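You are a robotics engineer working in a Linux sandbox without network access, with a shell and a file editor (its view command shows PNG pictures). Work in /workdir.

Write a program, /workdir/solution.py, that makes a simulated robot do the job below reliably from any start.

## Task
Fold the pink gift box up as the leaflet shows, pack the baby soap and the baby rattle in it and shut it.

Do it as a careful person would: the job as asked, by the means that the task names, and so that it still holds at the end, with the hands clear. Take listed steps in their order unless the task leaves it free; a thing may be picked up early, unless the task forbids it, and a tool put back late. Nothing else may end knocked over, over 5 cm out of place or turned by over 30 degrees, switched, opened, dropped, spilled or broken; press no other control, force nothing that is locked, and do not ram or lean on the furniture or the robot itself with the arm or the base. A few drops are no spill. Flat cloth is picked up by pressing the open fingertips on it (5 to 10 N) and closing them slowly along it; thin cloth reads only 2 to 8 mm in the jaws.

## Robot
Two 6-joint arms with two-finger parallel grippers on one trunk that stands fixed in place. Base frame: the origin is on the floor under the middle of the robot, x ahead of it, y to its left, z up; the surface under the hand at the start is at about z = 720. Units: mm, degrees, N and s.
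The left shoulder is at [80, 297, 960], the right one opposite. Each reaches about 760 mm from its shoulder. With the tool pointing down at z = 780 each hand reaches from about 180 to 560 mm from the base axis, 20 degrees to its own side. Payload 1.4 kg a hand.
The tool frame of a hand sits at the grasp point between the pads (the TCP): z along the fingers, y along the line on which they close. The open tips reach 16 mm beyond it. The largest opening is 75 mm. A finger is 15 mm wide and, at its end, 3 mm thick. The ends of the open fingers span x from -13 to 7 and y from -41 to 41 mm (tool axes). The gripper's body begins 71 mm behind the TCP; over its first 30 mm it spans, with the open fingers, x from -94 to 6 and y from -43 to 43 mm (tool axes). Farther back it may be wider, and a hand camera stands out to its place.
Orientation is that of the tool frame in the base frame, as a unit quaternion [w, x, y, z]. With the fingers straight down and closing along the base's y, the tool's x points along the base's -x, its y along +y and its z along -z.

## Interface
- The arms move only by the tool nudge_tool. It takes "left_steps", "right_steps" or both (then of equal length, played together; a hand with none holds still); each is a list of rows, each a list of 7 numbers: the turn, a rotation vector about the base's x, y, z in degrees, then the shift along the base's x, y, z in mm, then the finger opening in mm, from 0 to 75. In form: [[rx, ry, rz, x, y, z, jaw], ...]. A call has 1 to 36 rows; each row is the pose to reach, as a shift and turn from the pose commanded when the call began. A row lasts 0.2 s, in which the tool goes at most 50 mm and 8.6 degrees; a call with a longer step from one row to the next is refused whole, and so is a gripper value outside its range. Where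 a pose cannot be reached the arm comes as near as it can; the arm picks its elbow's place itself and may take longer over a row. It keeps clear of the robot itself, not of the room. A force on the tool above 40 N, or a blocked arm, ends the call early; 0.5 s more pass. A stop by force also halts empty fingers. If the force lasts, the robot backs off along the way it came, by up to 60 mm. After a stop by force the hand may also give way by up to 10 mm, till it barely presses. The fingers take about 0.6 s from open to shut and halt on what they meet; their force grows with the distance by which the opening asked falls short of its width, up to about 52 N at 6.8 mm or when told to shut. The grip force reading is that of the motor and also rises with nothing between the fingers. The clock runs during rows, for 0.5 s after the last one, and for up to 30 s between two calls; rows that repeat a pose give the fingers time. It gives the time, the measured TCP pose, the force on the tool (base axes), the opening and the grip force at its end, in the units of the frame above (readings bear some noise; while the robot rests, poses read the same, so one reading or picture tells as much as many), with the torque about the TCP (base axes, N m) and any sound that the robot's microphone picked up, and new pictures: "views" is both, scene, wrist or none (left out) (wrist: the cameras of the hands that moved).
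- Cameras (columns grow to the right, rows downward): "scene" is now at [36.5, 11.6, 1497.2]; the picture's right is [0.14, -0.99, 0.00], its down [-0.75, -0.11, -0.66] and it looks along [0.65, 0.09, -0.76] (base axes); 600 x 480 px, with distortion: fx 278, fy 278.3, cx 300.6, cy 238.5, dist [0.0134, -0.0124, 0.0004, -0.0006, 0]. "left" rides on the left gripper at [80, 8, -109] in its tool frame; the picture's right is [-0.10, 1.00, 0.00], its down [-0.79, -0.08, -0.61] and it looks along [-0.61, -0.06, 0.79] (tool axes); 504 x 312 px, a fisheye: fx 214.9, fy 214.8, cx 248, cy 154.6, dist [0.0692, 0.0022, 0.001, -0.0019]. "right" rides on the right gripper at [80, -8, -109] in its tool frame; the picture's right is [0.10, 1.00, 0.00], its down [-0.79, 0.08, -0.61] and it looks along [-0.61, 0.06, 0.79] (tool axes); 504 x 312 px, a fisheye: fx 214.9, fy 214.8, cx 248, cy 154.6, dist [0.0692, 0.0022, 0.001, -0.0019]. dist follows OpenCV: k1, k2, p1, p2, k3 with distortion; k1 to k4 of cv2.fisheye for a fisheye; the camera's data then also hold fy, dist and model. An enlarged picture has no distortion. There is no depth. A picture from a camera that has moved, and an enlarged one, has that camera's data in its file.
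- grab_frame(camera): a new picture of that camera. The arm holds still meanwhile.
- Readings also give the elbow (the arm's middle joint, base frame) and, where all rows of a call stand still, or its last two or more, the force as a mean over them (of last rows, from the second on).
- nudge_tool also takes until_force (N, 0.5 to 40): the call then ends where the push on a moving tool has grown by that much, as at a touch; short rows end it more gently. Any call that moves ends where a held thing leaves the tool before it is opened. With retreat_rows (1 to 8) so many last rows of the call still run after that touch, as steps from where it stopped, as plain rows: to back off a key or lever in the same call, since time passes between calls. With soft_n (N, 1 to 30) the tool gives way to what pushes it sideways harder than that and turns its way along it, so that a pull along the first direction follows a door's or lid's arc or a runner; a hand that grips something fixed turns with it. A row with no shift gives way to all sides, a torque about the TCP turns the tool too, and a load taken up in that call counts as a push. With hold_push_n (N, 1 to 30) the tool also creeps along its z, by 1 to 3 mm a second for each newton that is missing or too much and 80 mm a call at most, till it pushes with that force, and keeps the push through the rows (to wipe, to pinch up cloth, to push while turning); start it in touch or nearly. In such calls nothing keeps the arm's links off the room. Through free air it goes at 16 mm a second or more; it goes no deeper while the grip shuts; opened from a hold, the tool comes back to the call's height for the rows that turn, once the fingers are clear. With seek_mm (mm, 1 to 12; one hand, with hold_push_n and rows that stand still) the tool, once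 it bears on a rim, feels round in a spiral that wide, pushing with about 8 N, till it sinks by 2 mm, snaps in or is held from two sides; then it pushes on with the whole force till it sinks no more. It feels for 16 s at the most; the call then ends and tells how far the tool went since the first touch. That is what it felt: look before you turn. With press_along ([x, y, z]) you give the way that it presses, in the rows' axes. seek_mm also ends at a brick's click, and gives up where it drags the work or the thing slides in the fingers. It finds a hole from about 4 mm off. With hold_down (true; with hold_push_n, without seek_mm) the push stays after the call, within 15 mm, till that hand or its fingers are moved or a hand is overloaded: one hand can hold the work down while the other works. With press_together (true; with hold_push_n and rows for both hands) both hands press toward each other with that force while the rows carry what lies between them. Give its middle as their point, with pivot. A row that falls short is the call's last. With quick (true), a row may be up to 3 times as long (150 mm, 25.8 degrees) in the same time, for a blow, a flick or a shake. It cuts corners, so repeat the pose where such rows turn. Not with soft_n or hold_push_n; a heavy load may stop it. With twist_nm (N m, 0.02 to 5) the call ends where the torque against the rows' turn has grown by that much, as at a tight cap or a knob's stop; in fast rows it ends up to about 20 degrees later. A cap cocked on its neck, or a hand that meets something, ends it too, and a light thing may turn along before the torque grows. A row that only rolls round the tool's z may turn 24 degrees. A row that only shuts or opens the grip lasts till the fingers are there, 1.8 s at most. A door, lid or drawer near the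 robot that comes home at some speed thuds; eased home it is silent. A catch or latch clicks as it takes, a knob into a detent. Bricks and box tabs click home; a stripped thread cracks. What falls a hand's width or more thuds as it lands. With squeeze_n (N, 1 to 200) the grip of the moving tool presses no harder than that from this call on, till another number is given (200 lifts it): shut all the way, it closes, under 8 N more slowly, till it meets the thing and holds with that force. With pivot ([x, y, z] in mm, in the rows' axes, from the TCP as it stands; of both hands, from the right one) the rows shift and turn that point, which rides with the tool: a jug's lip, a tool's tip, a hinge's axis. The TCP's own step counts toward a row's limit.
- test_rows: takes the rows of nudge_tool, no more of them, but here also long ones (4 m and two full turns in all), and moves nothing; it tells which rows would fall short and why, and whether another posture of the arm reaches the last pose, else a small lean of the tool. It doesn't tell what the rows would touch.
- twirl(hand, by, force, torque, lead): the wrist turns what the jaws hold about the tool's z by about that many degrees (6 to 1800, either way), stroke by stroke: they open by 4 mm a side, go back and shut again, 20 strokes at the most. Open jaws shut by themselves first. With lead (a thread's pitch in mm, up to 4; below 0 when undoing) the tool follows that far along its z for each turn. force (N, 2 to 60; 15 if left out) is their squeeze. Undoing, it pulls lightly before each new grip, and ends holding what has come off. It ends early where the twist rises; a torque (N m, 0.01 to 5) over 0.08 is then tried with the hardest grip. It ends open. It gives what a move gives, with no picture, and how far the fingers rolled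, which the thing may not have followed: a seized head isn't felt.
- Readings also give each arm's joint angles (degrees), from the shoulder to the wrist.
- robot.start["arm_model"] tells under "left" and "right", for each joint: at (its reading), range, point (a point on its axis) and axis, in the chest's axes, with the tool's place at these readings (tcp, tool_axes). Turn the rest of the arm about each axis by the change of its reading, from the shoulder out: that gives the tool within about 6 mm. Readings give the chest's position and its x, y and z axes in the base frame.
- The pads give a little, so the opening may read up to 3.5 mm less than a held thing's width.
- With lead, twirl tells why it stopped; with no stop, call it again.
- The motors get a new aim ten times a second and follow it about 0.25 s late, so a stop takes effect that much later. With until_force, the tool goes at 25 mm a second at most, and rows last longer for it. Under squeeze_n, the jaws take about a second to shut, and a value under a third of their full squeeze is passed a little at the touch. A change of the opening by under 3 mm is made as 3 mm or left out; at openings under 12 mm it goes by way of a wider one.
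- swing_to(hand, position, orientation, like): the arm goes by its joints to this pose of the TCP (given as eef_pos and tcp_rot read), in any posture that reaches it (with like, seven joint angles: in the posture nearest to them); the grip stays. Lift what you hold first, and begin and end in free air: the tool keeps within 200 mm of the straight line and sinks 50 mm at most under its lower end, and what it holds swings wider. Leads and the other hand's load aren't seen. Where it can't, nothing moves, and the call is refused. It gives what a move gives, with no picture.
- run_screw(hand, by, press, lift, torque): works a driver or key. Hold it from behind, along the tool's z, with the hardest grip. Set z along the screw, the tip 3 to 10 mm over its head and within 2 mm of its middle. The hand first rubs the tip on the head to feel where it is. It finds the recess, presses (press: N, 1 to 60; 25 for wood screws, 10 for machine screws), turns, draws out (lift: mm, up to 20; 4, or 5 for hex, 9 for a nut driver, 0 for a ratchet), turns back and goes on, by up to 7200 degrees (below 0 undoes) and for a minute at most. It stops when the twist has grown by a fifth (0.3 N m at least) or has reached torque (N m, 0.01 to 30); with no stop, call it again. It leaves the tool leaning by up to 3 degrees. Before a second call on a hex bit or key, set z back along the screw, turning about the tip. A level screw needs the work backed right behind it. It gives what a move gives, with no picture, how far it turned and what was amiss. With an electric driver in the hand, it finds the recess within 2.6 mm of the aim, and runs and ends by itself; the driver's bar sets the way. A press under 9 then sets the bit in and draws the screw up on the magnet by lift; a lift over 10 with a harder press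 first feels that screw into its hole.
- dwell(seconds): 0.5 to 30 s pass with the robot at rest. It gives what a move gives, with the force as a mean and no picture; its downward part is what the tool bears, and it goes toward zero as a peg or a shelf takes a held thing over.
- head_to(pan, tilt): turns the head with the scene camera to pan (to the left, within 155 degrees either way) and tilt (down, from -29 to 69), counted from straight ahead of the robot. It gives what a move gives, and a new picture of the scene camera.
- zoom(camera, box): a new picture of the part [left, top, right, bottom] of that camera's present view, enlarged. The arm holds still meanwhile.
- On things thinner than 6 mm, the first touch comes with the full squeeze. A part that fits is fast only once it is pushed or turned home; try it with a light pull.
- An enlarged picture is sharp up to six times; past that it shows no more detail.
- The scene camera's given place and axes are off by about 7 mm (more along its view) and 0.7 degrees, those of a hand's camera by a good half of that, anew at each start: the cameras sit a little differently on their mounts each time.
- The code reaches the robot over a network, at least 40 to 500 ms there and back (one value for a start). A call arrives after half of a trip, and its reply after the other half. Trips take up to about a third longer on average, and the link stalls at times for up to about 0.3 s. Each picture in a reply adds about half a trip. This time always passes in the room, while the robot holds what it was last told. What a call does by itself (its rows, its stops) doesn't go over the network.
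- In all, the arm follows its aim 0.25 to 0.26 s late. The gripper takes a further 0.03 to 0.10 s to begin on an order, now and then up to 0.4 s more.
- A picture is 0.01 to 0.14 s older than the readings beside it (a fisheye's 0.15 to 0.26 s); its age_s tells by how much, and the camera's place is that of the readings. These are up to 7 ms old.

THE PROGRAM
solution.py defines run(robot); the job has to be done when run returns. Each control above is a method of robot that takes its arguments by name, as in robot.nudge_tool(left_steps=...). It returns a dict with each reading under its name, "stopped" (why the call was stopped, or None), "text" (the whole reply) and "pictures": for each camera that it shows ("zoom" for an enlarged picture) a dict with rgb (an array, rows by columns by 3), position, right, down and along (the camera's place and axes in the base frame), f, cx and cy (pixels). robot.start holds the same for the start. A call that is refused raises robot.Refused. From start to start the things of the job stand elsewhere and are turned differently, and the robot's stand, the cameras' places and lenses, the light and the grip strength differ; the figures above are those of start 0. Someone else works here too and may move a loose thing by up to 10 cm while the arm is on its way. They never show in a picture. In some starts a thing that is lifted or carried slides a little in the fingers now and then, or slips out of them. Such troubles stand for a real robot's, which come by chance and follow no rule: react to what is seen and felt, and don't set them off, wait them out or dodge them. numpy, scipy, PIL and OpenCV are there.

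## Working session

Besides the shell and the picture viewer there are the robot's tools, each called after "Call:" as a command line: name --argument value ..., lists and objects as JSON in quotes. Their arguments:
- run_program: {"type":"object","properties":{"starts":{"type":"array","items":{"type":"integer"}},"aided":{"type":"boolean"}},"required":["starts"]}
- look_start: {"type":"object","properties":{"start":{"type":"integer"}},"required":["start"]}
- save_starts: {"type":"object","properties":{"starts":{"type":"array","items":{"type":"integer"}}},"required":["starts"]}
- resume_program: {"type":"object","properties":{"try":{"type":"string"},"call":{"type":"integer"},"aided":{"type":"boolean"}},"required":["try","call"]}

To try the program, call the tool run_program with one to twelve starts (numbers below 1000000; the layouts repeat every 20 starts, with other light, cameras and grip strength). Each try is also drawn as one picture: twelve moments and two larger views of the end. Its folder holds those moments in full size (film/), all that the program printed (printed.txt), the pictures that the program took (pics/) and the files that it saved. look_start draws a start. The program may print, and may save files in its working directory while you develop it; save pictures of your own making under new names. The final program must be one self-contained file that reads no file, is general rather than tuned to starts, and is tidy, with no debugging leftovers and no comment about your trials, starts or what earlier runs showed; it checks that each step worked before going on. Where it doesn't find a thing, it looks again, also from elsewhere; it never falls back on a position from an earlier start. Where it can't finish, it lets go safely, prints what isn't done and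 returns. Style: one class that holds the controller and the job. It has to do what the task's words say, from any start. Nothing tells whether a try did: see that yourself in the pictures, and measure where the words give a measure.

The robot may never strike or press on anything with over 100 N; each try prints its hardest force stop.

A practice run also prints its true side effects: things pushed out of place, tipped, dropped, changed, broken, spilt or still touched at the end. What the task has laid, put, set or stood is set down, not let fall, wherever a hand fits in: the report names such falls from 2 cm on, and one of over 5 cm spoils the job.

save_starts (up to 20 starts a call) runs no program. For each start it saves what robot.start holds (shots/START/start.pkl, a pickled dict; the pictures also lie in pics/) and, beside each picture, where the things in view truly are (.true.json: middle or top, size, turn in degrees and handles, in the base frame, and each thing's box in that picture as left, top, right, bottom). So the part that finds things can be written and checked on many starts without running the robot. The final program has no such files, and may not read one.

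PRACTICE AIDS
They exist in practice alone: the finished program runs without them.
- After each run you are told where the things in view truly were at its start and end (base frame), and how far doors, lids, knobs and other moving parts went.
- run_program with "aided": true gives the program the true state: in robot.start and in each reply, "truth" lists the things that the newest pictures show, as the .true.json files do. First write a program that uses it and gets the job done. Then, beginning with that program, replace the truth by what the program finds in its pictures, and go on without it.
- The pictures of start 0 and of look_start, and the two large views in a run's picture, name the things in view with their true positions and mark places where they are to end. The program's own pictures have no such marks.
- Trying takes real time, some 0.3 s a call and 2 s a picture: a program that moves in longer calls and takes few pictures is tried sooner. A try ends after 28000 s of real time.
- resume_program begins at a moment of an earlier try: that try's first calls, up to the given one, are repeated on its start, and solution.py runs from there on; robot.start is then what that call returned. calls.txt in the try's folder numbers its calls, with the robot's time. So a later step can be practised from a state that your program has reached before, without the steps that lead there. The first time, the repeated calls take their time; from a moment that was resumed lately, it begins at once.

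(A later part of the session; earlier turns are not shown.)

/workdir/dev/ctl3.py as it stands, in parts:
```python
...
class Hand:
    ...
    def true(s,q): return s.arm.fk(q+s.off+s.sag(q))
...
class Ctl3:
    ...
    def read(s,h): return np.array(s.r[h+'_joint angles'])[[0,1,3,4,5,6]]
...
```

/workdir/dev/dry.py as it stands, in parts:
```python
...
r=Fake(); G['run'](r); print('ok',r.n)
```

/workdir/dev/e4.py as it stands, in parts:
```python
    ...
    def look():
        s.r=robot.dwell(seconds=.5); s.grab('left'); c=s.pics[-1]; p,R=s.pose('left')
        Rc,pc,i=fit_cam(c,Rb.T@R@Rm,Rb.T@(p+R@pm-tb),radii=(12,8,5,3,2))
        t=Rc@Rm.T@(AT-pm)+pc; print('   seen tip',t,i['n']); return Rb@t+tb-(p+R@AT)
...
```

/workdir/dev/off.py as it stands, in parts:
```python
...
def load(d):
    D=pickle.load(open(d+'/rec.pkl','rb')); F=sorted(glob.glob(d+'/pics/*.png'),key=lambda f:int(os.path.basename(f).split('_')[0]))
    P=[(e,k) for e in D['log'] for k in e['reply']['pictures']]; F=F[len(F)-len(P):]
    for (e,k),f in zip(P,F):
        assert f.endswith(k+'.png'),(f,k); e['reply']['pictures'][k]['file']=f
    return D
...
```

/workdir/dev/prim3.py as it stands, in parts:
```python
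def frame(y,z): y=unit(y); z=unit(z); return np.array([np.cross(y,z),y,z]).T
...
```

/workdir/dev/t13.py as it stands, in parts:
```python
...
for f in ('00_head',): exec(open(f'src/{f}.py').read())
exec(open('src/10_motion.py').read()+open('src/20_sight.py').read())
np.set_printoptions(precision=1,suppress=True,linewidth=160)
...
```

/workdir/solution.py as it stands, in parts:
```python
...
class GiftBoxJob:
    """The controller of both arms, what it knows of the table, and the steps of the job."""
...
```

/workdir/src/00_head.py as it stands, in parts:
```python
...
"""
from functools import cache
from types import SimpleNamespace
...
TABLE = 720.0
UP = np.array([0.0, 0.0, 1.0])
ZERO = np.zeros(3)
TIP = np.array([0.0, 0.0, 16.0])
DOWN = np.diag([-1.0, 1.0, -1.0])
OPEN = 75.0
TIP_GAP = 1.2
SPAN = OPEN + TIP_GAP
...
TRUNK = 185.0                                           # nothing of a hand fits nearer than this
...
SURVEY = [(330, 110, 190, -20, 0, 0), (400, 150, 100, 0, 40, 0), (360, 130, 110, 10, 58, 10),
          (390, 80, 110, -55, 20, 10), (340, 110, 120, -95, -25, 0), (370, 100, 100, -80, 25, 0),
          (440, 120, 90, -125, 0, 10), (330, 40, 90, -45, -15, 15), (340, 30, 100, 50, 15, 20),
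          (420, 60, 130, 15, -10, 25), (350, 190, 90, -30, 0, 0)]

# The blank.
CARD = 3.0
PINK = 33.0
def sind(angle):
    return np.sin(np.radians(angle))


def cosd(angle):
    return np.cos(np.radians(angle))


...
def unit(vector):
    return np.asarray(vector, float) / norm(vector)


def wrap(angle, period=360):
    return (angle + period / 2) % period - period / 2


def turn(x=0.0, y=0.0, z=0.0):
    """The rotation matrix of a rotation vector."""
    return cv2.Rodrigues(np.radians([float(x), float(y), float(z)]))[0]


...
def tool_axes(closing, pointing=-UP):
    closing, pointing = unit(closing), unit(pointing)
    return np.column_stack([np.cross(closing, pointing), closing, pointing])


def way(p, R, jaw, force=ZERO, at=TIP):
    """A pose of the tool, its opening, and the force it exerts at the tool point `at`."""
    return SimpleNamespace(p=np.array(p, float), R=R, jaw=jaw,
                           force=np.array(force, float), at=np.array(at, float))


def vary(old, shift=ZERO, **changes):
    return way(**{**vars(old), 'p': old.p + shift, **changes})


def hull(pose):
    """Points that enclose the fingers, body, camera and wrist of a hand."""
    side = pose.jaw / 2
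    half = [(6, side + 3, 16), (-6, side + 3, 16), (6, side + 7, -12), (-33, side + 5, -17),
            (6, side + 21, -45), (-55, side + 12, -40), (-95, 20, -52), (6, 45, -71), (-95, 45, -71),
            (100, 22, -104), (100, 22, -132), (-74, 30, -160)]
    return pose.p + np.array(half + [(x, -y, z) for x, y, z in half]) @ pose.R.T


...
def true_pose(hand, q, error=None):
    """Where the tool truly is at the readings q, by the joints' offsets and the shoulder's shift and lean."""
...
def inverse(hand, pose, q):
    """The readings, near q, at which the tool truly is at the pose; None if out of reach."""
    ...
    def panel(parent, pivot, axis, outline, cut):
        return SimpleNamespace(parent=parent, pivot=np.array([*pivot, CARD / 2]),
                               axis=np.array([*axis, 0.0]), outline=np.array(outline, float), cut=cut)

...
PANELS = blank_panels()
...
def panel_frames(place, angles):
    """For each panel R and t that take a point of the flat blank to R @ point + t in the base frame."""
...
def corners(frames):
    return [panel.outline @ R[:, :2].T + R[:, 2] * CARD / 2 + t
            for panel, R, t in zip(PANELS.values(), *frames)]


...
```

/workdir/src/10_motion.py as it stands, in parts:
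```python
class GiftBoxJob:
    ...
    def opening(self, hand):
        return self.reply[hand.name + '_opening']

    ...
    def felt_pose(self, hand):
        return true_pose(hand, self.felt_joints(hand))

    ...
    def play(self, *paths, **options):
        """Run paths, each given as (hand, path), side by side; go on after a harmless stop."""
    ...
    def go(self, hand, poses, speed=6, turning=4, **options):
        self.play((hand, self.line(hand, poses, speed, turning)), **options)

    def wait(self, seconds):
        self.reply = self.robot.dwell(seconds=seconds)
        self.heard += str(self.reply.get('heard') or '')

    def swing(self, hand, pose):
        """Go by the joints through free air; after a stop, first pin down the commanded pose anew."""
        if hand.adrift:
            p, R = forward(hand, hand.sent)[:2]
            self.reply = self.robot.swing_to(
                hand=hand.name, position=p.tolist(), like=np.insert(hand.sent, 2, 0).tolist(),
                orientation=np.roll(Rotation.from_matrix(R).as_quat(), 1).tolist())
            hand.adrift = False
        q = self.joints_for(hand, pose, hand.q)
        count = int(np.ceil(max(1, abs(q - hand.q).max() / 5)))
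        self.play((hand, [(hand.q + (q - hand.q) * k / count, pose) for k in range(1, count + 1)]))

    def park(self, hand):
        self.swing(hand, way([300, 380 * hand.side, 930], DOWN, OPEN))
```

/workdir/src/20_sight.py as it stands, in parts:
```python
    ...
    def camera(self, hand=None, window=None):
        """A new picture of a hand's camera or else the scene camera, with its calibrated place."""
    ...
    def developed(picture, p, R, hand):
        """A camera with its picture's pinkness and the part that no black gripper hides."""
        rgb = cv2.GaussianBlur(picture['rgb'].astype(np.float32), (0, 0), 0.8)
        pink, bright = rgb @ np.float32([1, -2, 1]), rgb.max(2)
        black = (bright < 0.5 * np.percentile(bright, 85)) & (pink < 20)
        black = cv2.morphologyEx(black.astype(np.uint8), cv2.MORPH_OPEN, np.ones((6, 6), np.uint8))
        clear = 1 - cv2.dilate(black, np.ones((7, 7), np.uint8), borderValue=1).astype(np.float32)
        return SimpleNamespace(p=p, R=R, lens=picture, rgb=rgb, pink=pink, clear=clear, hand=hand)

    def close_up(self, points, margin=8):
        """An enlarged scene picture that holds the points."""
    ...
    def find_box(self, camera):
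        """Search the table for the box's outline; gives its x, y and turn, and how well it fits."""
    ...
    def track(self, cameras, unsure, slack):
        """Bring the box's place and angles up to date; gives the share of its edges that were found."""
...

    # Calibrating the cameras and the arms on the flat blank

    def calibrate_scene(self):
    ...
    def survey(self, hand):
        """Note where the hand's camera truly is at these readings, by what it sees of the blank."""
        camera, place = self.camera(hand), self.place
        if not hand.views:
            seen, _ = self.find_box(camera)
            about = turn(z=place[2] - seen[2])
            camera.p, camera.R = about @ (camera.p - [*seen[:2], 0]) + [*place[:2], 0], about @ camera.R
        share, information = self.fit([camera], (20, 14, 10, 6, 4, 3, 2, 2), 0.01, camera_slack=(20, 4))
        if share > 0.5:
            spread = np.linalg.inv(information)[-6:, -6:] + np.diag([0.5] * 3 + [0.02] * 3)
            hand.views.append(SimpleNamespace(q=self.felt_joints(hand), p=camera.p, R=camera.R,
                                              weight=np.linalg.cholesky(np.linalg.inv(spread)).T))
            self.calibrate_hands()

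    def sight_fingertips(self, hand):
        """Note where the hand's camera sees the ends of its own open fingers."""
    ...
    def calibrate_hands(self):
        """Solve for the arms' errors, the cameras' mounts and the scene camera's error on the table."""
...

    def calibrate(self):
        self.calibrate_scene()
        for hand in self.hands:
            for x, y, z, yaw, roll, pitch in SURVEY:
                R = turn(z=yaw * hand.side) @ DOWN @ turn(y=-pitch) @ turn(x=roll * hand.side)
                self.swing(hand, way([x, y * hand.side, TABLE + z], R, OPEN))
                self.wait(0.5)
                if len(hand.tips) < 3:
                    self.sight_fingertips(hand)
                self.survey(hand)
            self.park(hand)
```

View /workdir/pics/m.png

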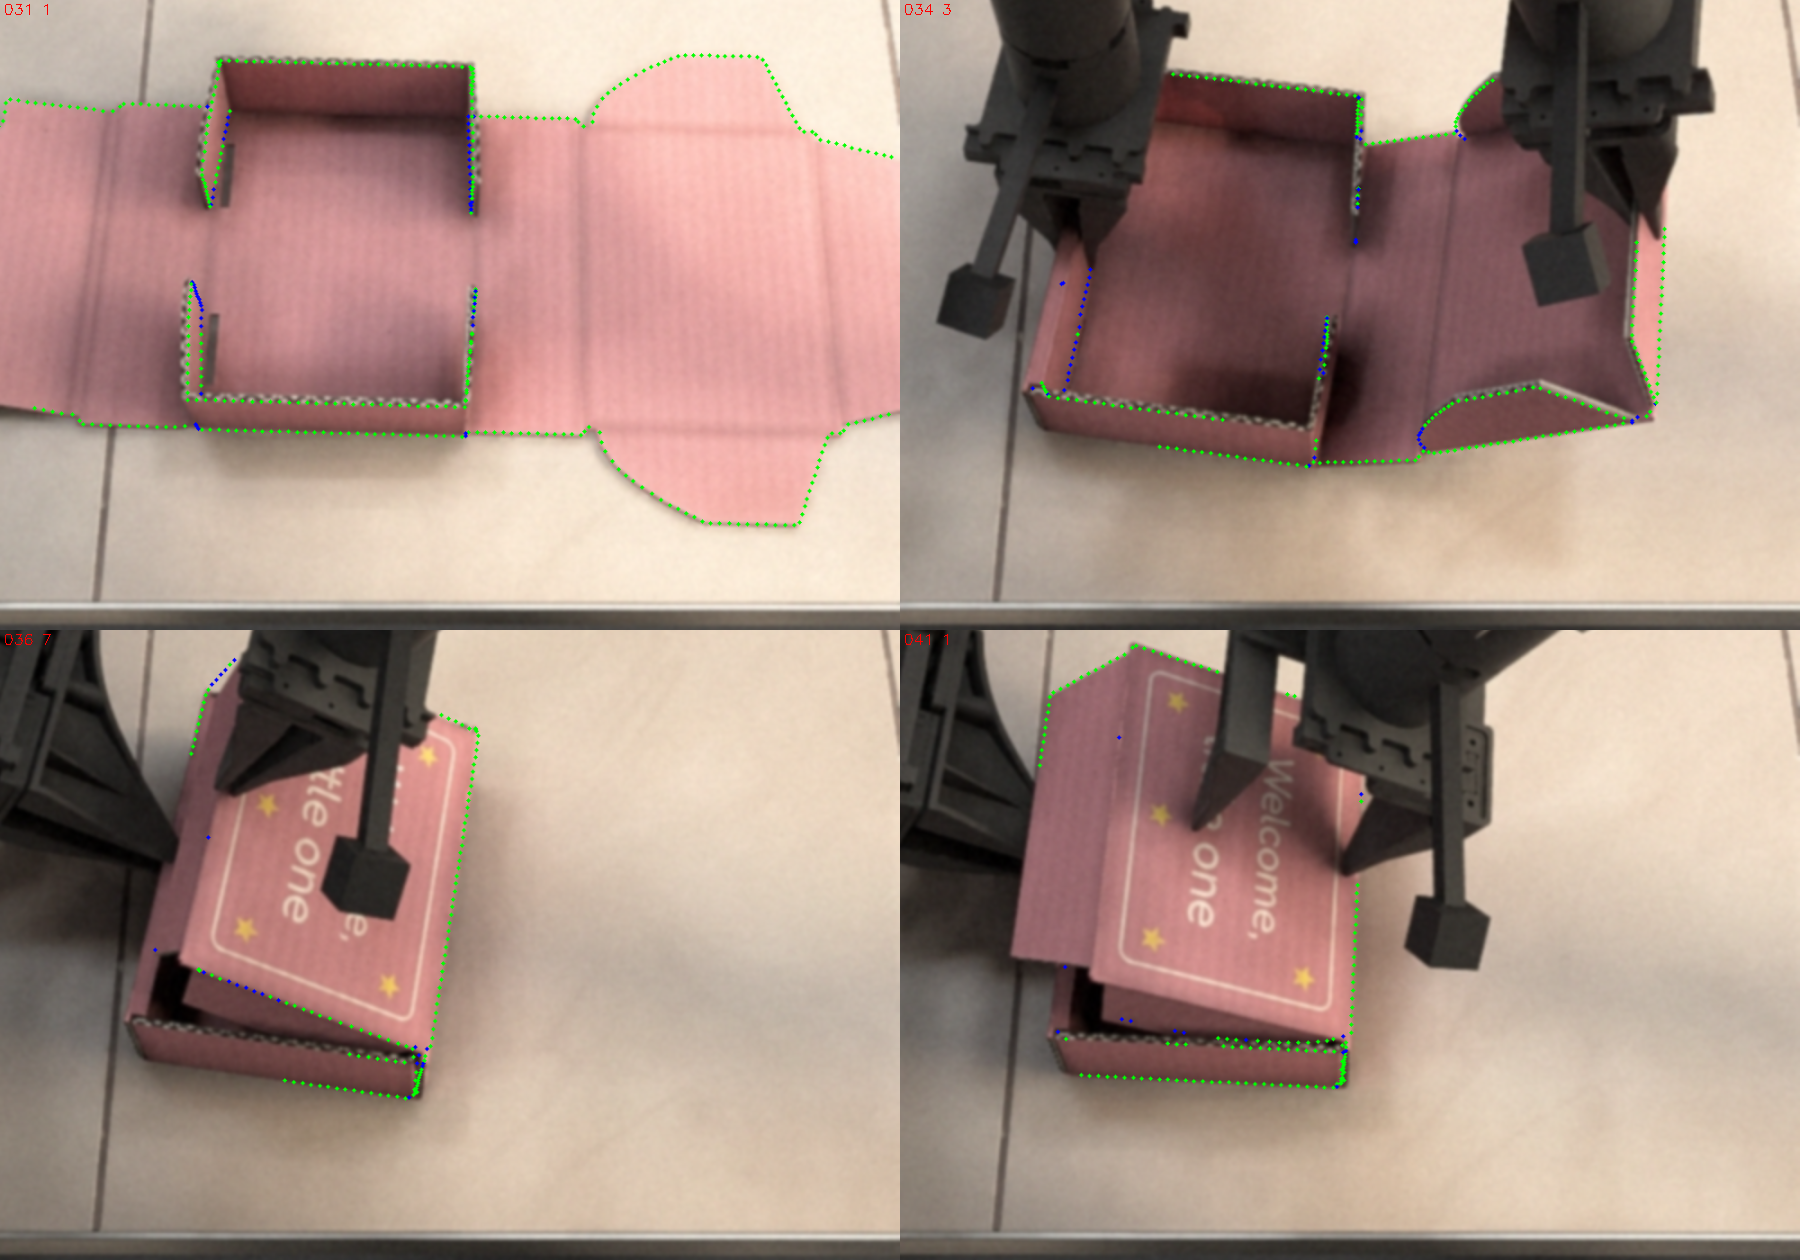

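```bash
cd /workdir && python3 - <<'EOF'
p='src/20_sight.py'; t=open(p).read()
t=t.replace("bright < 0.5 * np.percentile(bright, 85)) & (pink < 20)","bright < 0.37 * np.percentile(bright, 85)) & (pink < 12)")
t=t.replace('''    # Calibrating the cameras''','''    def look(self, hand=None, unsure=(), slack=4):
        """Measure the box anew. `unsure` gives a range of angles for each panel that may have turned."""
        unsure, angles = dict(unsure), dict(self.angles)
        self.wait(0.5)
        cameras = [self.close_up(np.vstack(corners(panel_frames(self.place, self.angles))))]
        if hand:
            cameras.append(self.camera(hand))
        if self.track(cameras, unsure, slack) > 0.4:
            return
        self.angles = dict(angles)
        cameras = [self.camera()]
        self.place, _ = self.find_box(cameras[0])
        cameras = [self.close_up(np.vstack(corners(panel_frames(self.place, self.angles))), 20)]
        if self.track(cameras, unsure, 6) < 0.4:
            self.angles = angles
            raise RuntimeError('the box is not to be seen as it should be')

    # Calibrating the cameras''')
a=t.index('    def calibrate(self)')
t=t[:a]+'''    def calibrate(self, views):
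        for hand in self.hands:
            for x, y, z, yaw, roll, pitch in SURVEY[:views]:
                R = turn(z=yaw * hand.side) @ DOWN @ turn(y=-pitch) @ turn(x=roll * hand.side)
                self.swing(hand, way([x, y * hand.side, TABLE + z], R, OPEN))
                self.wait(0.5)
                if len(hand.tips) < 3:
                    self.sight_fingertips(hand)
                self.survey(hand)
            self.park(hand)
        self.calibrate_hands()

'''
t=t.replace('''np.linalg.inv(spread)).T))
            self.calibrate_hands()
''','''np.linalg.inv(spread)).T))
            if len(hand.views) < 3:
                self.calibrate_hands()
''')
open(p,'w').write(t)

p='src/10_motion.py'; t=open(p).read()
t=t.replace('''        self.play((hand, [(hand.q + (q - hand.q) * k / count, pose) for k in range(1, count + 1)]))
''','''        floor, path = min(hull(end)[:, 2].min() for end in (hand.way, pose)), []
        for step in np.linspace(hand.q, q, count + 1)[1:]:
            between = way(*true_pose(hand, step), pose.jaw)
            sunk = floor - hull(between)[:, 2].min()
            raised = inverse(hand, vary(between, UP * sunk), step) if sunk > 1 else None
            path.append((step if raised is None else raised, pose))
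        self.play((hand, path))
''')
t=t.replace('''    def wait(self, seconds)''','''    def placed(self, pose, place=None):
        """A pose of the box frame in the base frame."""
        x, y, yaw = self.place if place is None else place
        R = turn(z=yaw)
        return vary(pose, p=R @ pose.p + [x, y, TABLE], R=R @ pose.R, force=R @ pose.force)

    def work(self, hand, poses, speed=6, turning=4, **options):
        """Go through poses of the box frame."""
        self.go(hand, [self.placed(pose) for pose in poses], speed, turning, **options)

    def fingertip(self, hand, finger):
        """Where the tip of the finger on the tool's plus or minus y side is in the box frame."""
        p, R = self.felt_pose(hand)
        tip = p + R @ (TIP + [0, finger * (self.opening(hand) + TIP_GAP) / 2, 0])
        return (tip - [*self.place[:2], TABLE]) @ turn(z=self.place[2])

    @staticmethod
    def can_reach(hand, poses):
        return all(hull(pose)[:, 0].min() > TRUNK and inverse(hand, pose, hand.home) is not None
                   for pose in poses)

    def wait(self, seconds)''')
open(p,'w').write(t)

p='src/00_head.py'; t=open(p).read()
t=t.replace('''# The blank.
''','''# Where both hands can do all the folds: the x, y and turn of the box frame.
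WORKPLACE = np.array([375.0, 40.0, 180.0])

# Panels that one hand folds while it pins down their neighbour with one finger:
# a point on the crease, the way out from it, the panel's length, and which finger pins.
FOLDS = {'inner': ((0, -123.2), (0, -1), 54.5, -1), 'flap': ((0, 242.6), (0, 1), 43.6, 1),
         'right side': ((86.5, -45), (1, 0), 53.3, 1), 'left side': ((-86.5, -45), (-1, 0), 53.3, -1),
         'right wing': ((82, 195), (1, 0), 45.3, -1), 'left wing': ((-82, 195), (-1, 0), 45.3, 1)}

# The blank.
''')
t=t.replace('''def hull(pose):''','''def straddle(name, inset, roll, width, lift=0.0, squeeze=0.0, pin=0.0, press=0.0):
    """One fingertip `inset` inside a crease, the other `width` farther out and raised by `roll`.

    `pin` and `press` are the forces with which the inner and the outer one bear down.
    """
    crease, outward, _, finger = FOLDS[name]
    outward = np.array([*outward, 0])
    across = outward * cosd(roll) + UP * sind(roll)
    inner = np.r_[crease, CARD + 3 * max(0, sind(roll)) + lift] - outward * inset
    R = tool_axes(-finger * across, across * across[2] - UP)
    at = TIP + [0, finger * width / 2 * (pin - press) / max(pin + press, 1e-6), 0]
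    return way(inner + across * width / 2 - R @ TIP, R, width - TIP_GAP - squeeze, -UP * (pin + press), at)


def width_to_edge(name, inset, roll, angle):
    """The width at which the outer finger of a straddle meets the edge of a panel at this angle."""
    return inset * cosd(roll) + FOLDS[name][2] * cosd(angle - roll) + CARD / 2 * (sind(angle - roll) - sind(roll))


def profile(tip, lean, width, force=(0, 0), squeeze=0.0, at=1, end=1):
    """A hand at the box's front (end 1) or back (-1) that leans outward, its lower fingertip at `tip`.

    `tip` and `force` are given as (inward, up). The force acts at the lower tip (at 1) or the upper (-1).
    """
    across = np.array([0, end * cosd(lean), sind(lean)])
    R = tool_axes(-end * across, [0, end * sind(lean), -cosd(lean)])
    return way([0, end * tip[0], tip[1]] + across * width / 2 - R @ TIP, R, width - TIP_GAP - squeeze,
               [0, end * force[0], force[1]], TIP + [0, end * at * width / 2, 0])


def heading(angle):
    return np.array([cosd(angle), sind(angle)])


def along_panels(*panels):
    """Follow panels, each as (angle, length), out from the front or back crease of the base.

    Gives the point reached, the direction of the last panel and its inward normal, as (inward, up).
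    """
    point, total = np.array([-66.7, CARD / 2]), 0
    for angle, length in panels:
        total += angle
        point = point + length * heading(180 - total)
    return point, heading(180 - total), heading(90 - total)


def hull(pose):''')
open(p,'w').write(t)
EOF
cat > src/30_fold.py <<'EOF'
    # Holding and moving the box

    def hover(self, hand, pose):
        """Swing to a pose of the box frame, and make sure from there that the box still lies as it did."""
        self.swing(hand, self.placed(pose))
        place = self.place
        self.look(hand)
        if abs(wrap(self.place - place)).max() > 15:
            raise RuntimeError('the box has been moved')

    def rise(self, hand, height=80):
        """Take the load off the hand and lift it."""
        unloaded = vary(hand.way, force=ZERO)
        self.go(hand, [unloaded, vary(unloaded, UP * height)], speed=15)

    def hold(self, hand, spot, R, jaw, force):
        """Press the card to the table."""
        pose = way(np.r_[spot, CARD] - R @ TIP, R, jaw)
        self.hover(hand, vary(pose, UP * 80))
        self.work(hand, [vary(pose, UP * 10)], speed=15)
        self.work(hand, [pose, vary(pose, force=-UP * force)], speed=3)

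    def drag_box(self, goal):
        """Press on the box's base with both fingertips and slide it to the goal."""
        R = tool_axes([0, -1, 0])
        for hand, spot in product(self.hands, [(0, 0), (-45, 0), (45, 0), (45, -30), (45, 30)]):
            pose = way(np.r_[spot, CARD] - R @ TIP, R, 50)
            ends = [self.placed(vary(pose, UP * lift), place) for place in (self.place, goal) for lift in (0, 80)]
            if self.can_reach(hand, ends):
                break
        else:
            raise RuntimeError('no hand can reach the box')
        self.hold(hand, spot, R, 50, 15)
        pull = unit(ends[2].p - hand.way.p)
        end = vary(ends[2], pull * 3, force=pull * 7 - UP * 15)
        self.go(hand, [vary(hand.way, force=end.force), end, end], turning=3)
        self.place = goal
        self.rise(hand)
        self.park(hand)
        self.look(slack=8)

    # Folding a panel with one hand

    def land(self, hand, name):
        """Set the open fingers down astride the crease and the panel; gives the inner one's inset."""
        inset = min(64, SPAN - 4 - width_to_edge(name, 0, 0, self.angles[name]))
        self.work(hand, [straddle(name, inset, -2.2, SPAN, lift=10)], speed=20)
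        self.work(hand, [straddle(name, inset, -2.2, SPAN), straddle(name, inset, -2.2, SPAN, pin=21, press=6)], 3.4)
        return inset

    def pinch_up(self, hand, name, bend, seconds):
        """Pinch a nearly flat panel's edge and roll the hand to lift it; push on to `bend` once under it."""
        start, length, top = self.angles[name], FOLDS[name][2], 36
        edge = width_to_edge(name, 0, 0, start)
        inset = self.land(hand, name)
        self.work(hand, [straddle(name, inset, -2.2, inset + edge, squeeze=squeeze, pin=21, press=6)
                         for squeeze in (4, 9, 9)], squeeze_n=13 if start < 6 else 10)
        inset, poses = self.opening(hand) + TIP_GAP - edge, []
        for roll in np.linspace(-2.2, top, 11)[1:]:
            slope = np.degrees(np.arcsin(min(0.707, sind(start + 2) + inset * sind(roll) / length)))
            poses.append(straddle(name, inset, roll, width_to_edge(name, inset, roll, roll + slope),
                                  squeeze=8, pin=27 - 4 * roll / top))
        self.work(hand, poses)
        if start > 10 and self.opening(hand) < poses[-1].jaw + 3:
            self.work(hand, [straddle(name, inset, top, width_to_edge(name, inset, top, bend), pin=23, press=3)], 4)
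            if seconds:
                self.wait(seconds)
        self.work(hand, [straddle(name, inset, top, self.opening(hand) + TIP_GAP, pin=22),
                         straddle(name, inset, top - 8, SPAN, pin=19), straddle(name, inset, 8, SPAN, pin=17),
                         straddle(name, inset, 8, SPAN), straddle(name, inset, 8, SPAN, lift=8)], 8, 6)

    def sweep_over(self, hand, name, bend, seconds, most_press):
        """Push a raised panel over to `bend`, as far as the span of the fingers allows, and hold it there."""
        start, top = self.angles[name], 38
        inset = self.land(hand, name)
        if inset < FOLDS[name][2] + 3:
            bend, seconds = min(bend, 145 if inset > 44 else 126), 0
        poses = []
        for k in np.linspace(0, 1, 9):
            roll = top * max(0, (k - 0.25) / 0.75)
            angle = start + (min(bend, 90 + top) - start) * k
            poses.append(straddle(name, inset, roll, width_to_edge(name, inset, roll, angle), pin=22, press=4 * k))
        lever, over = inset * sind(top) + 1, []
        for angle in np.linspace(134, bend, 2 + int((bend - 136) / 6)) if bend > 134 else []:
            press = min(most_press, 8 + (angle - 134) * 0.67)
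            x, z = lever * heading(angle) + CARD / 2 * heading(angle - 90) + [inset, -2.5]
            pose = straddle(name, inset, np.degrees(np.arctan2(z, x)), np.hypot(x, z), pin=27 - press, press=press)
            over.append(vary(pose, force=pose.force - 0.1 * press * np.r_[FOLDS[name][1], 0]))
        self.work(hand, poses + over + (poses + over)[-1:], squeeze_n=25)
        if seconds:
            self.wait(seconds)
        self.work(hand, over[-2::-1][::2] + poses[:1:-2] + [straddle(name, inset, 0, SPAN, pin=19),
                  straddle(name, inset, 0, SPAN), straddle(name, inset, 0, SPAN, lift=8)], 10, 6)

    def fold_up(self, hand, name, goal, bend, seconds=0, most_press=0):
        """Fold a panel, stage by stage, till it stays at the goal's angle or more."""
        ears = [other for other, panel in PANELS.items() if panel.parent == name]
        self.hover(hand, straddle(name, 20, -2.2, SPAN, lift=80))
        for _ in range(7):
            start = self.angles[name]
            if start >= goal:
                break
            if start < 32:
                self.pinch_up(hand, name, min(bend, 124), seconds * (bend < 124))
            else:
                self.sweep_over(hand, name, bend, seconds, most_press)
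            self.look(hand, {name: (start - 10, min(start + 70, 110)), **dict.fromkeys(ears, (-35, 5))})
        self.rise(hand, 72)

    # Folding the ears

    def fork_ear(self, hand, side, end):
        """Take an ear loosely between the fingers and swing it far past square."""
        name = f'{side} {end} ear'
        sx, sy = (1 if side == 'right' else -1), (1 if end == 'back' else -1)
        lever, skew = (36, 32) if sx > 0 else (45, 0)
        lean = cosd(self.angles[f'{side} side'])

        def fork(angle, jaw, lift=0):
            along = -sx * np.array([-sx * sind(max(angle, skew)), sy * cosd(max(angle, skew)), 0])
            R = tool_axes(np.cross(-UP, along))
            tips = [sx * (86.5 + 42 * lean - lever * sind(angle)), sy * (63.4 + lever * cosd(angle)),
                    34 + lift + lever * sind(angle) * lean]
            return way(tips - R @ TIP, R, jaw)

        start, bend, back = self.angles[name], 163, 87
        self.hover(hand, fork(start, 44, 55))
        start = self.angles[name]
        self.work(hand, [fork(start, 44, 55), fork(start, 44)], speed=12)
        start = max(start, skew)
        self.work(hand, [fork(start, 6)] * 2)
        self.work(hand, [fork(angle, 6) for angle in np.linspace(start, bend, 10)] + [fork(bend, 6)] * 8, turning=7.5)
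        self.work(hand, [fork(angle, 6) for angle in np.linspace(bend, back, 6)]
                  + [fork(back, 26), fork(back, 26, 55)], 12, 7.5)
        self.look(hand, {name: (40, 115)})

    def fold_ears(self, hand, end):
        """Fold in both ears at one end, while the other hand holds the box."""
        for side in ('right', 'left'):
            for _ in range(3):
                if self.angles[f'{side} {end} ear'] < 82:
                    self.fork_ear(hand, side, end)
        self.park(hand)

    # Folding the front wall

    def push_over(self):
        """Wedge a finger under the inner wall, stand it up with the front wall and tip it over the ears."""
        hand, top, inner = self.left, self.angles['top'], self.angles['inner']

        def push(front, top, inner, overlap, force):
            edge, along, normal = along_panels((front, 53.2), (top, 6.7), (inner, 51.1))
            if front + top + inner < 45:
                along, normal = heading(135), heading(45)
            return profile(np.maximum(edge - overlap * along - 2 * normal, [-np.inf, 5]), 45, 46.2, force * normal)

        edge = along_panels((self.angles['front'], 53.2), (top, 6.7), (inner, 51.1))[0][0]
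        self.hover(hand, profile((edge - 25, 70), 45, 46.2))
        self.work(hand, [profile((edge - 15, 7), 45, 46.2)], speed=15)
        self.work(hand, [profile((edge - 5, 5), 45, 46.2), push(0, top, inner, 12, 0.5)], speed=4)
        self.work(hand, [push(front, top, inner, overlap, force)
                         for front, overlap, force in ((8, 14, 2), (16, 17, 2.5), (30, 22, 3))])
        self.work(hand, [push(front, top, inner, 26, 3.3) for front in (45, 60, 75, 90)])
        self.work(hand, [push(90, angle, inner, 26, 9) for angle in np.linspace(top, 90, 7)])
        self.work(hand, [push(90, 90, inner + 15, 26, 9)] * 6)
        self.work(hand, [push(front, angle, inner, 26, force) for front, angle, force
                         in ((90, 70, 5), (90, 45, 2), (70, 45, 1), (45, 45, 0), (30, 45, 0))], speed=10)

    def roll_over(self, squeeze):
        """Stand the front wall up, draw the inner wall down against it and push its tabs home."""
        hand = self.left

        def astride(inner_tip, height, force, squeeze=0):
            y, z = np.subtract(inner_tip, (-68.2, height))
            return profile((-68.2, height), np.degrees(np.arctan2(z, y)), np.hypot(y, z), force, squeeze,
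                           at=int(height > 35))

        self.work(hand, [profile((-140, 60), 45, SPAN)], speed=15)
        self.work(hand, [profile(tip, 45, SPAN, force) for tip, force in (
            ((-118, 22), (0, 0)), ((-100, 24), (2, 1)), ((-92, 29), (3, 2)), ((-80, 36), (5, 2)), ((-69, 40), (7, 0)))])
        self.work(hand, [astride((-26, 72), 36, (6.5, 0)), astride((-27, 57), 36, (4, -3))], squeeze_n=45)
        self.work(hand, [astride((-27, 43), 34, (3, -5)), astride((-30, 26), 26, (3, -6))])
        self.work(hand, [astride((-34, 20), 20, (3, -3))] * 2 + [astride((-45, 20), 20, (2, 0))] * 2)
        self.heard = ''
        for squeeze in (20, 24, 30):
            self.work(hand, [astride((-58, 22), 22, (1, 0), 9)] * 5, squeeze_n=squeeze)
            self.work(hand, [astride((-58, 18), 18, (1, -18), 9)] * 2)
            self.work(hand, [astride((-58, 14), 14, (1, -30), 9)] * 2)
            self.work(hand, [astride((-58, 12), 12, (1, 0), 9)] * 2)
            self.work(hand, [astride((-53, 10), 10, (0, 0), -4)] * 2 + [astride((-53, 22), 22, (0, 0), -4)] * 2)
            if 'click' in self.heard:
                break
        self.rise(hand, 70)

EOF
sed -i 's/^from functools import cache$/from functools import cache\nfrom itertools import product/' src/00_head.py
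cat > dev/trace.py <<'EOF'

SHORT={'right side':'sR','left side':'sL','right front ear':'eFR','left front ear':'eFL','right back ear':'eBR','left back ear':'eBL','right wing':'wR','left wing':'wL'}
def trace(s,r):
    """write a line per move / look to trace.txt"""
    f=open('trace.txt','w'); last={}
    def changes():
        o=[f'{SHORT.get(k,k)}={v:g}' for k,v in r.true.items() if k in PANELS and abs(v-last.get(k,0))>.45]; last.update({k:v for k,v in r.true.items() if k in PANELS and abs(v-last.get(k,0))>.45}); return ' '.join(o)
    def who():
        return [x for x in traceback.extract_stack() if x.filename==__FILE__ and x.name not in('work','go','play','who','swing','look','hover','wait','run','job','wrapped','rise','looked')][-1:]
    def tag(): w=who(); return f'{w[0].name}:{w[0].lineno}' if w else ''
    def wrapf(name):
        old=getattr(s,name)
        def wrapped(*a,**k):
            try: return old(*a,**k)
            finally:
                if s.place is not None and 'calibrate' not in tag() and not(name=='wait' and a[0]<1):
                    hs=[p[0] for p in a] if name=='play' else []
                    print(r.n,int(s.reply['time_s']),tag(),*[f"{h.name[0]} {s.fingertip(h,1).round().astype(int)}{s.fingertip(h,-1).round().astype(int)} j{s.opening(h):.0f} g{s.reply[h.name+'_finger_force']:.0f} F{np.round(np.array(s.reply[h.name+'_ft_force'])@turn(z=s.place[2])).astype(int)}" for h in hs],r.true.get('place'),r.true.get('tilt') or '',changes(),s.reply.get('heard') or '',file=f,flush=True)
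        setattr(s,name,wrapped)
    wrapf('play'); wrapf('wait')
    oldl=s.look; oldt=s.track; sh=[]
    def tr(*a): v=oldt(*a); sh.append(round(float(v),2)); return v
    s.track=tr
    def looked(*a,**k):
        sh.clear()
        try: return oldl(*a,**k)
        finally:
            un=dict(a[1]) if len(a)>1 else dict(k.get('unsure',{}))
            print(r.n,'LOOK',tag(),sh,'err',wrap(s.place-r.true['place']) if 'place' in r.true else s.place,' '.join(f'{SHORT.get(n,n)}={s.angles[n]:.0f}({r.true.get(n,np.nan):.0f})' for n in PANELS if n in un or abs(s.angles[n]-r.true.get(n,s.angles[n]))>4),changes(),file=f,flush=True)
    s.look=looked
    s.__dict__['_f']=lambda:f
EOF
cat > dev/j2.py <<'EOF'
def job(s,r):
    trace(s,r); L,R=s.hands
    s.calibrate_scene(); s.calibrate(4)
    for _ in range(3):
        if abs(wrap(s.place-WORKPLACE)/[10,10,4]).max()>1: s.drag_box(WORKPLACE)
    s.calibrate(11); s.look()
    s.fold_up(L,'inner',7,124)
    for n in('right side','left side'): s.fold_up(L,n,87,162,6,20)
    s.hold(L,(20,-86),turn(x=20)@tool_axes([0,-1,0]),4,18); s.fold_ears(R,'back'); s.rise(L); s.park(L)
    s.hold(R,(0,200),tool_axes([0,-1,0]),75,16); s.fold_ears(L,'front'); s.rise(R); s.park(R); s.look()
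    s.hold(R,(11,22),turn(z=14)@tool_axes([-1,0,0])@turn(y=28),4,20)
    s.push_over(); s.roll_over(20); s.rise(R); s.park(R); s.park(L)
    print('heard',s.heard,{k:v for k,v in r.true.items() if k in PANELS and abs(v)>1})
    s.angles.update(front=90,top=82,inner=98); s.look()
EOF
cat > b2.sh <<'EOF'
#!/bin/bash
cd /workdir; ./b.sh src/*.py dev/rec.py dev/trace.py "$@"
EOF
chmod +x b2.sh; ./b2.sh dev/j2.py; cat dev/dry.py | head -40; cat dev/t14.py | head -30
```

```text
# offline dry run of solution.py: kinematic fake robot
import pickle,sys,numpy as np
src=open('/workdir/solution.py').read(); G={}; exec(src,G)
S=pickle.load(open('/workdir/shots/0/start.pkl','rb'))
class Fake:
    def __init__(s):
        s.start=dict(S); s.n=0
        s.start['truth']=[dict(name='pink gift box',centre=[float(a) for a in sys.argv[1:3]]+[721],yaw=float(sys.argv[3]),tilt=0)]+[dict(name='pink gift box '+k,now=float(sys.argv[4])) for k in G['TN']]
        for t in s.start['truth'][1:]:
            if 'ear' in t['name'] or 'top' in t['name'] or t['name'].endswith('lid'): t['now']=0.
            if 'back wall' in t['name'] or 'inner' in t['name']: t['now']=20.
        s.start['stopped']=None; s.start['text']='time_s'; s.start['left_opening']=s.start['right_opening']=67.
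    def __getattr__(s,k):
        def f(**kw): s.n+=1; return dict(s.start,pictures={})
        return f
G['Job'].st=lambda *a,**k:None; G['Job'].dump=lambda s:None
r=Fake(); G['run'](r); print('ok',r.n)
import pickle,json,glob,time
G={'__name__':'x'}; exec(compile(open('solution.py').read(),'solution.py','exec'),G); globals().update(G)
for i in range(20):
    S=pickle.load(open(f'shots/{i}/start.pkl','rb')); T=json.load(open(glob.glob(f'shots/{i}/pics/*scene*.true.json')[0])); T=T if isinstance(T,list) else T.get('things',T)
    b={t['name']:t for t in T}['pink gift box']
    class R_:
        start=S
        def grab_frame(s,camera): return S
    s=GiftBoxJob(R_()); t0=time.time(); c=s.camera(); s.place,sc=s.find_box(c); p0=s.place.copy(); t1=time.time()
    sh,_=s.fit([c],(6,4,2,2),20,camera_slack=(6,.6)); t2=time.time()
    o=[]
    for h in s.hands:
        c=s.camera(h); pl,sc2=s.find_box(c); o.append((pl,round(sc2,2)))
    print(i,b['centre'][:2],b['yaw']%360,p0,round(sc,2),s.place,round(sh,2),round(t1-t0,2),round(t2-t1,2),o)
```

```bash
cd /workdir && cat > dev/dry2.py <<'EOF'
# kinematic dry run: readings follow commands, looks are scripted
import pickle,sys,numpy as np,os
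G={'__name__':'x'}; exec(compile(open('/workdir/solution.py').read(),'solution.py','exec'),G); globals().update(G)
os.chdir('/tmp')
S=pickle.load(open('/workdir/shots/0/start.pkl','rb'))
place=np.array([float(a) for a in sys.argv[1:4]])
class Fake:
    Refused=KeyError
    def __init__(s): s.start=dict(S); s.t=0; s.jaw={'left':75,'right':75}
    def __getattr__(s,k):
        def f(**kw):
            r=dict(S,pictures={},stopped=None,text='')
            s.t+=.5+.2*len(kw.get('left_steps') or kw.get('right_steps') or [])+kw.get('seconds',0); r['time_s']=s.t
            for h in JOB[0].hands:
                r[h.name+'_joint angles']=np.insert(h.q,2,0)
                if h.name+'_steps' in kw: s.jaw[h.name]=kw[h.name+'_steps'][-1][6]
                r[h.name+'_opening']=s.jaw[h.name]
            if kw.get('squeeze_n')==24: r['heard']='click'
            return r
        return f
JOB=[]
def cs(s): JOB.append(s); s.place=place; s.park(s.left); s.park(s.right); s.robot.true['place']=place
def look(s,hand=None,unsure=(),slack=4):
    for n,(a,b) in dict(unsure).items():
        if 'ear' in n: s.angles[n]=87 if b>50 else -10
        else: s.angles[n]=min(b,s.angles[n]+(12 if n=='inner' else 24))
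GiftBoxJob.calibrate_scene=cs; GiftBoxJob.calibrate=lambda s,n:0; GiftBoxJob.look=look
if len(sys.argv)>4: exec(open(sys.argv[4]).read())
r=Fake(); G['run'](r); print('ok',r.t)
EOF
time python3 dev/dry2.py 429 115 178 && python3 dev/dry2.py 467 -39 151 | tail -1 && python3 dev/dry2.py 277 -57 143 | tail -1; wc /tmp/trace.txt
```

```text
heard click {}
ok 311.6999999999998
ok 314.6999999999998
ok 315.2999999999998
  148  2418 11278 /tmp/trace.txt
real	0m4.033s
user	0m3.929s
sys	0m0.116s
```

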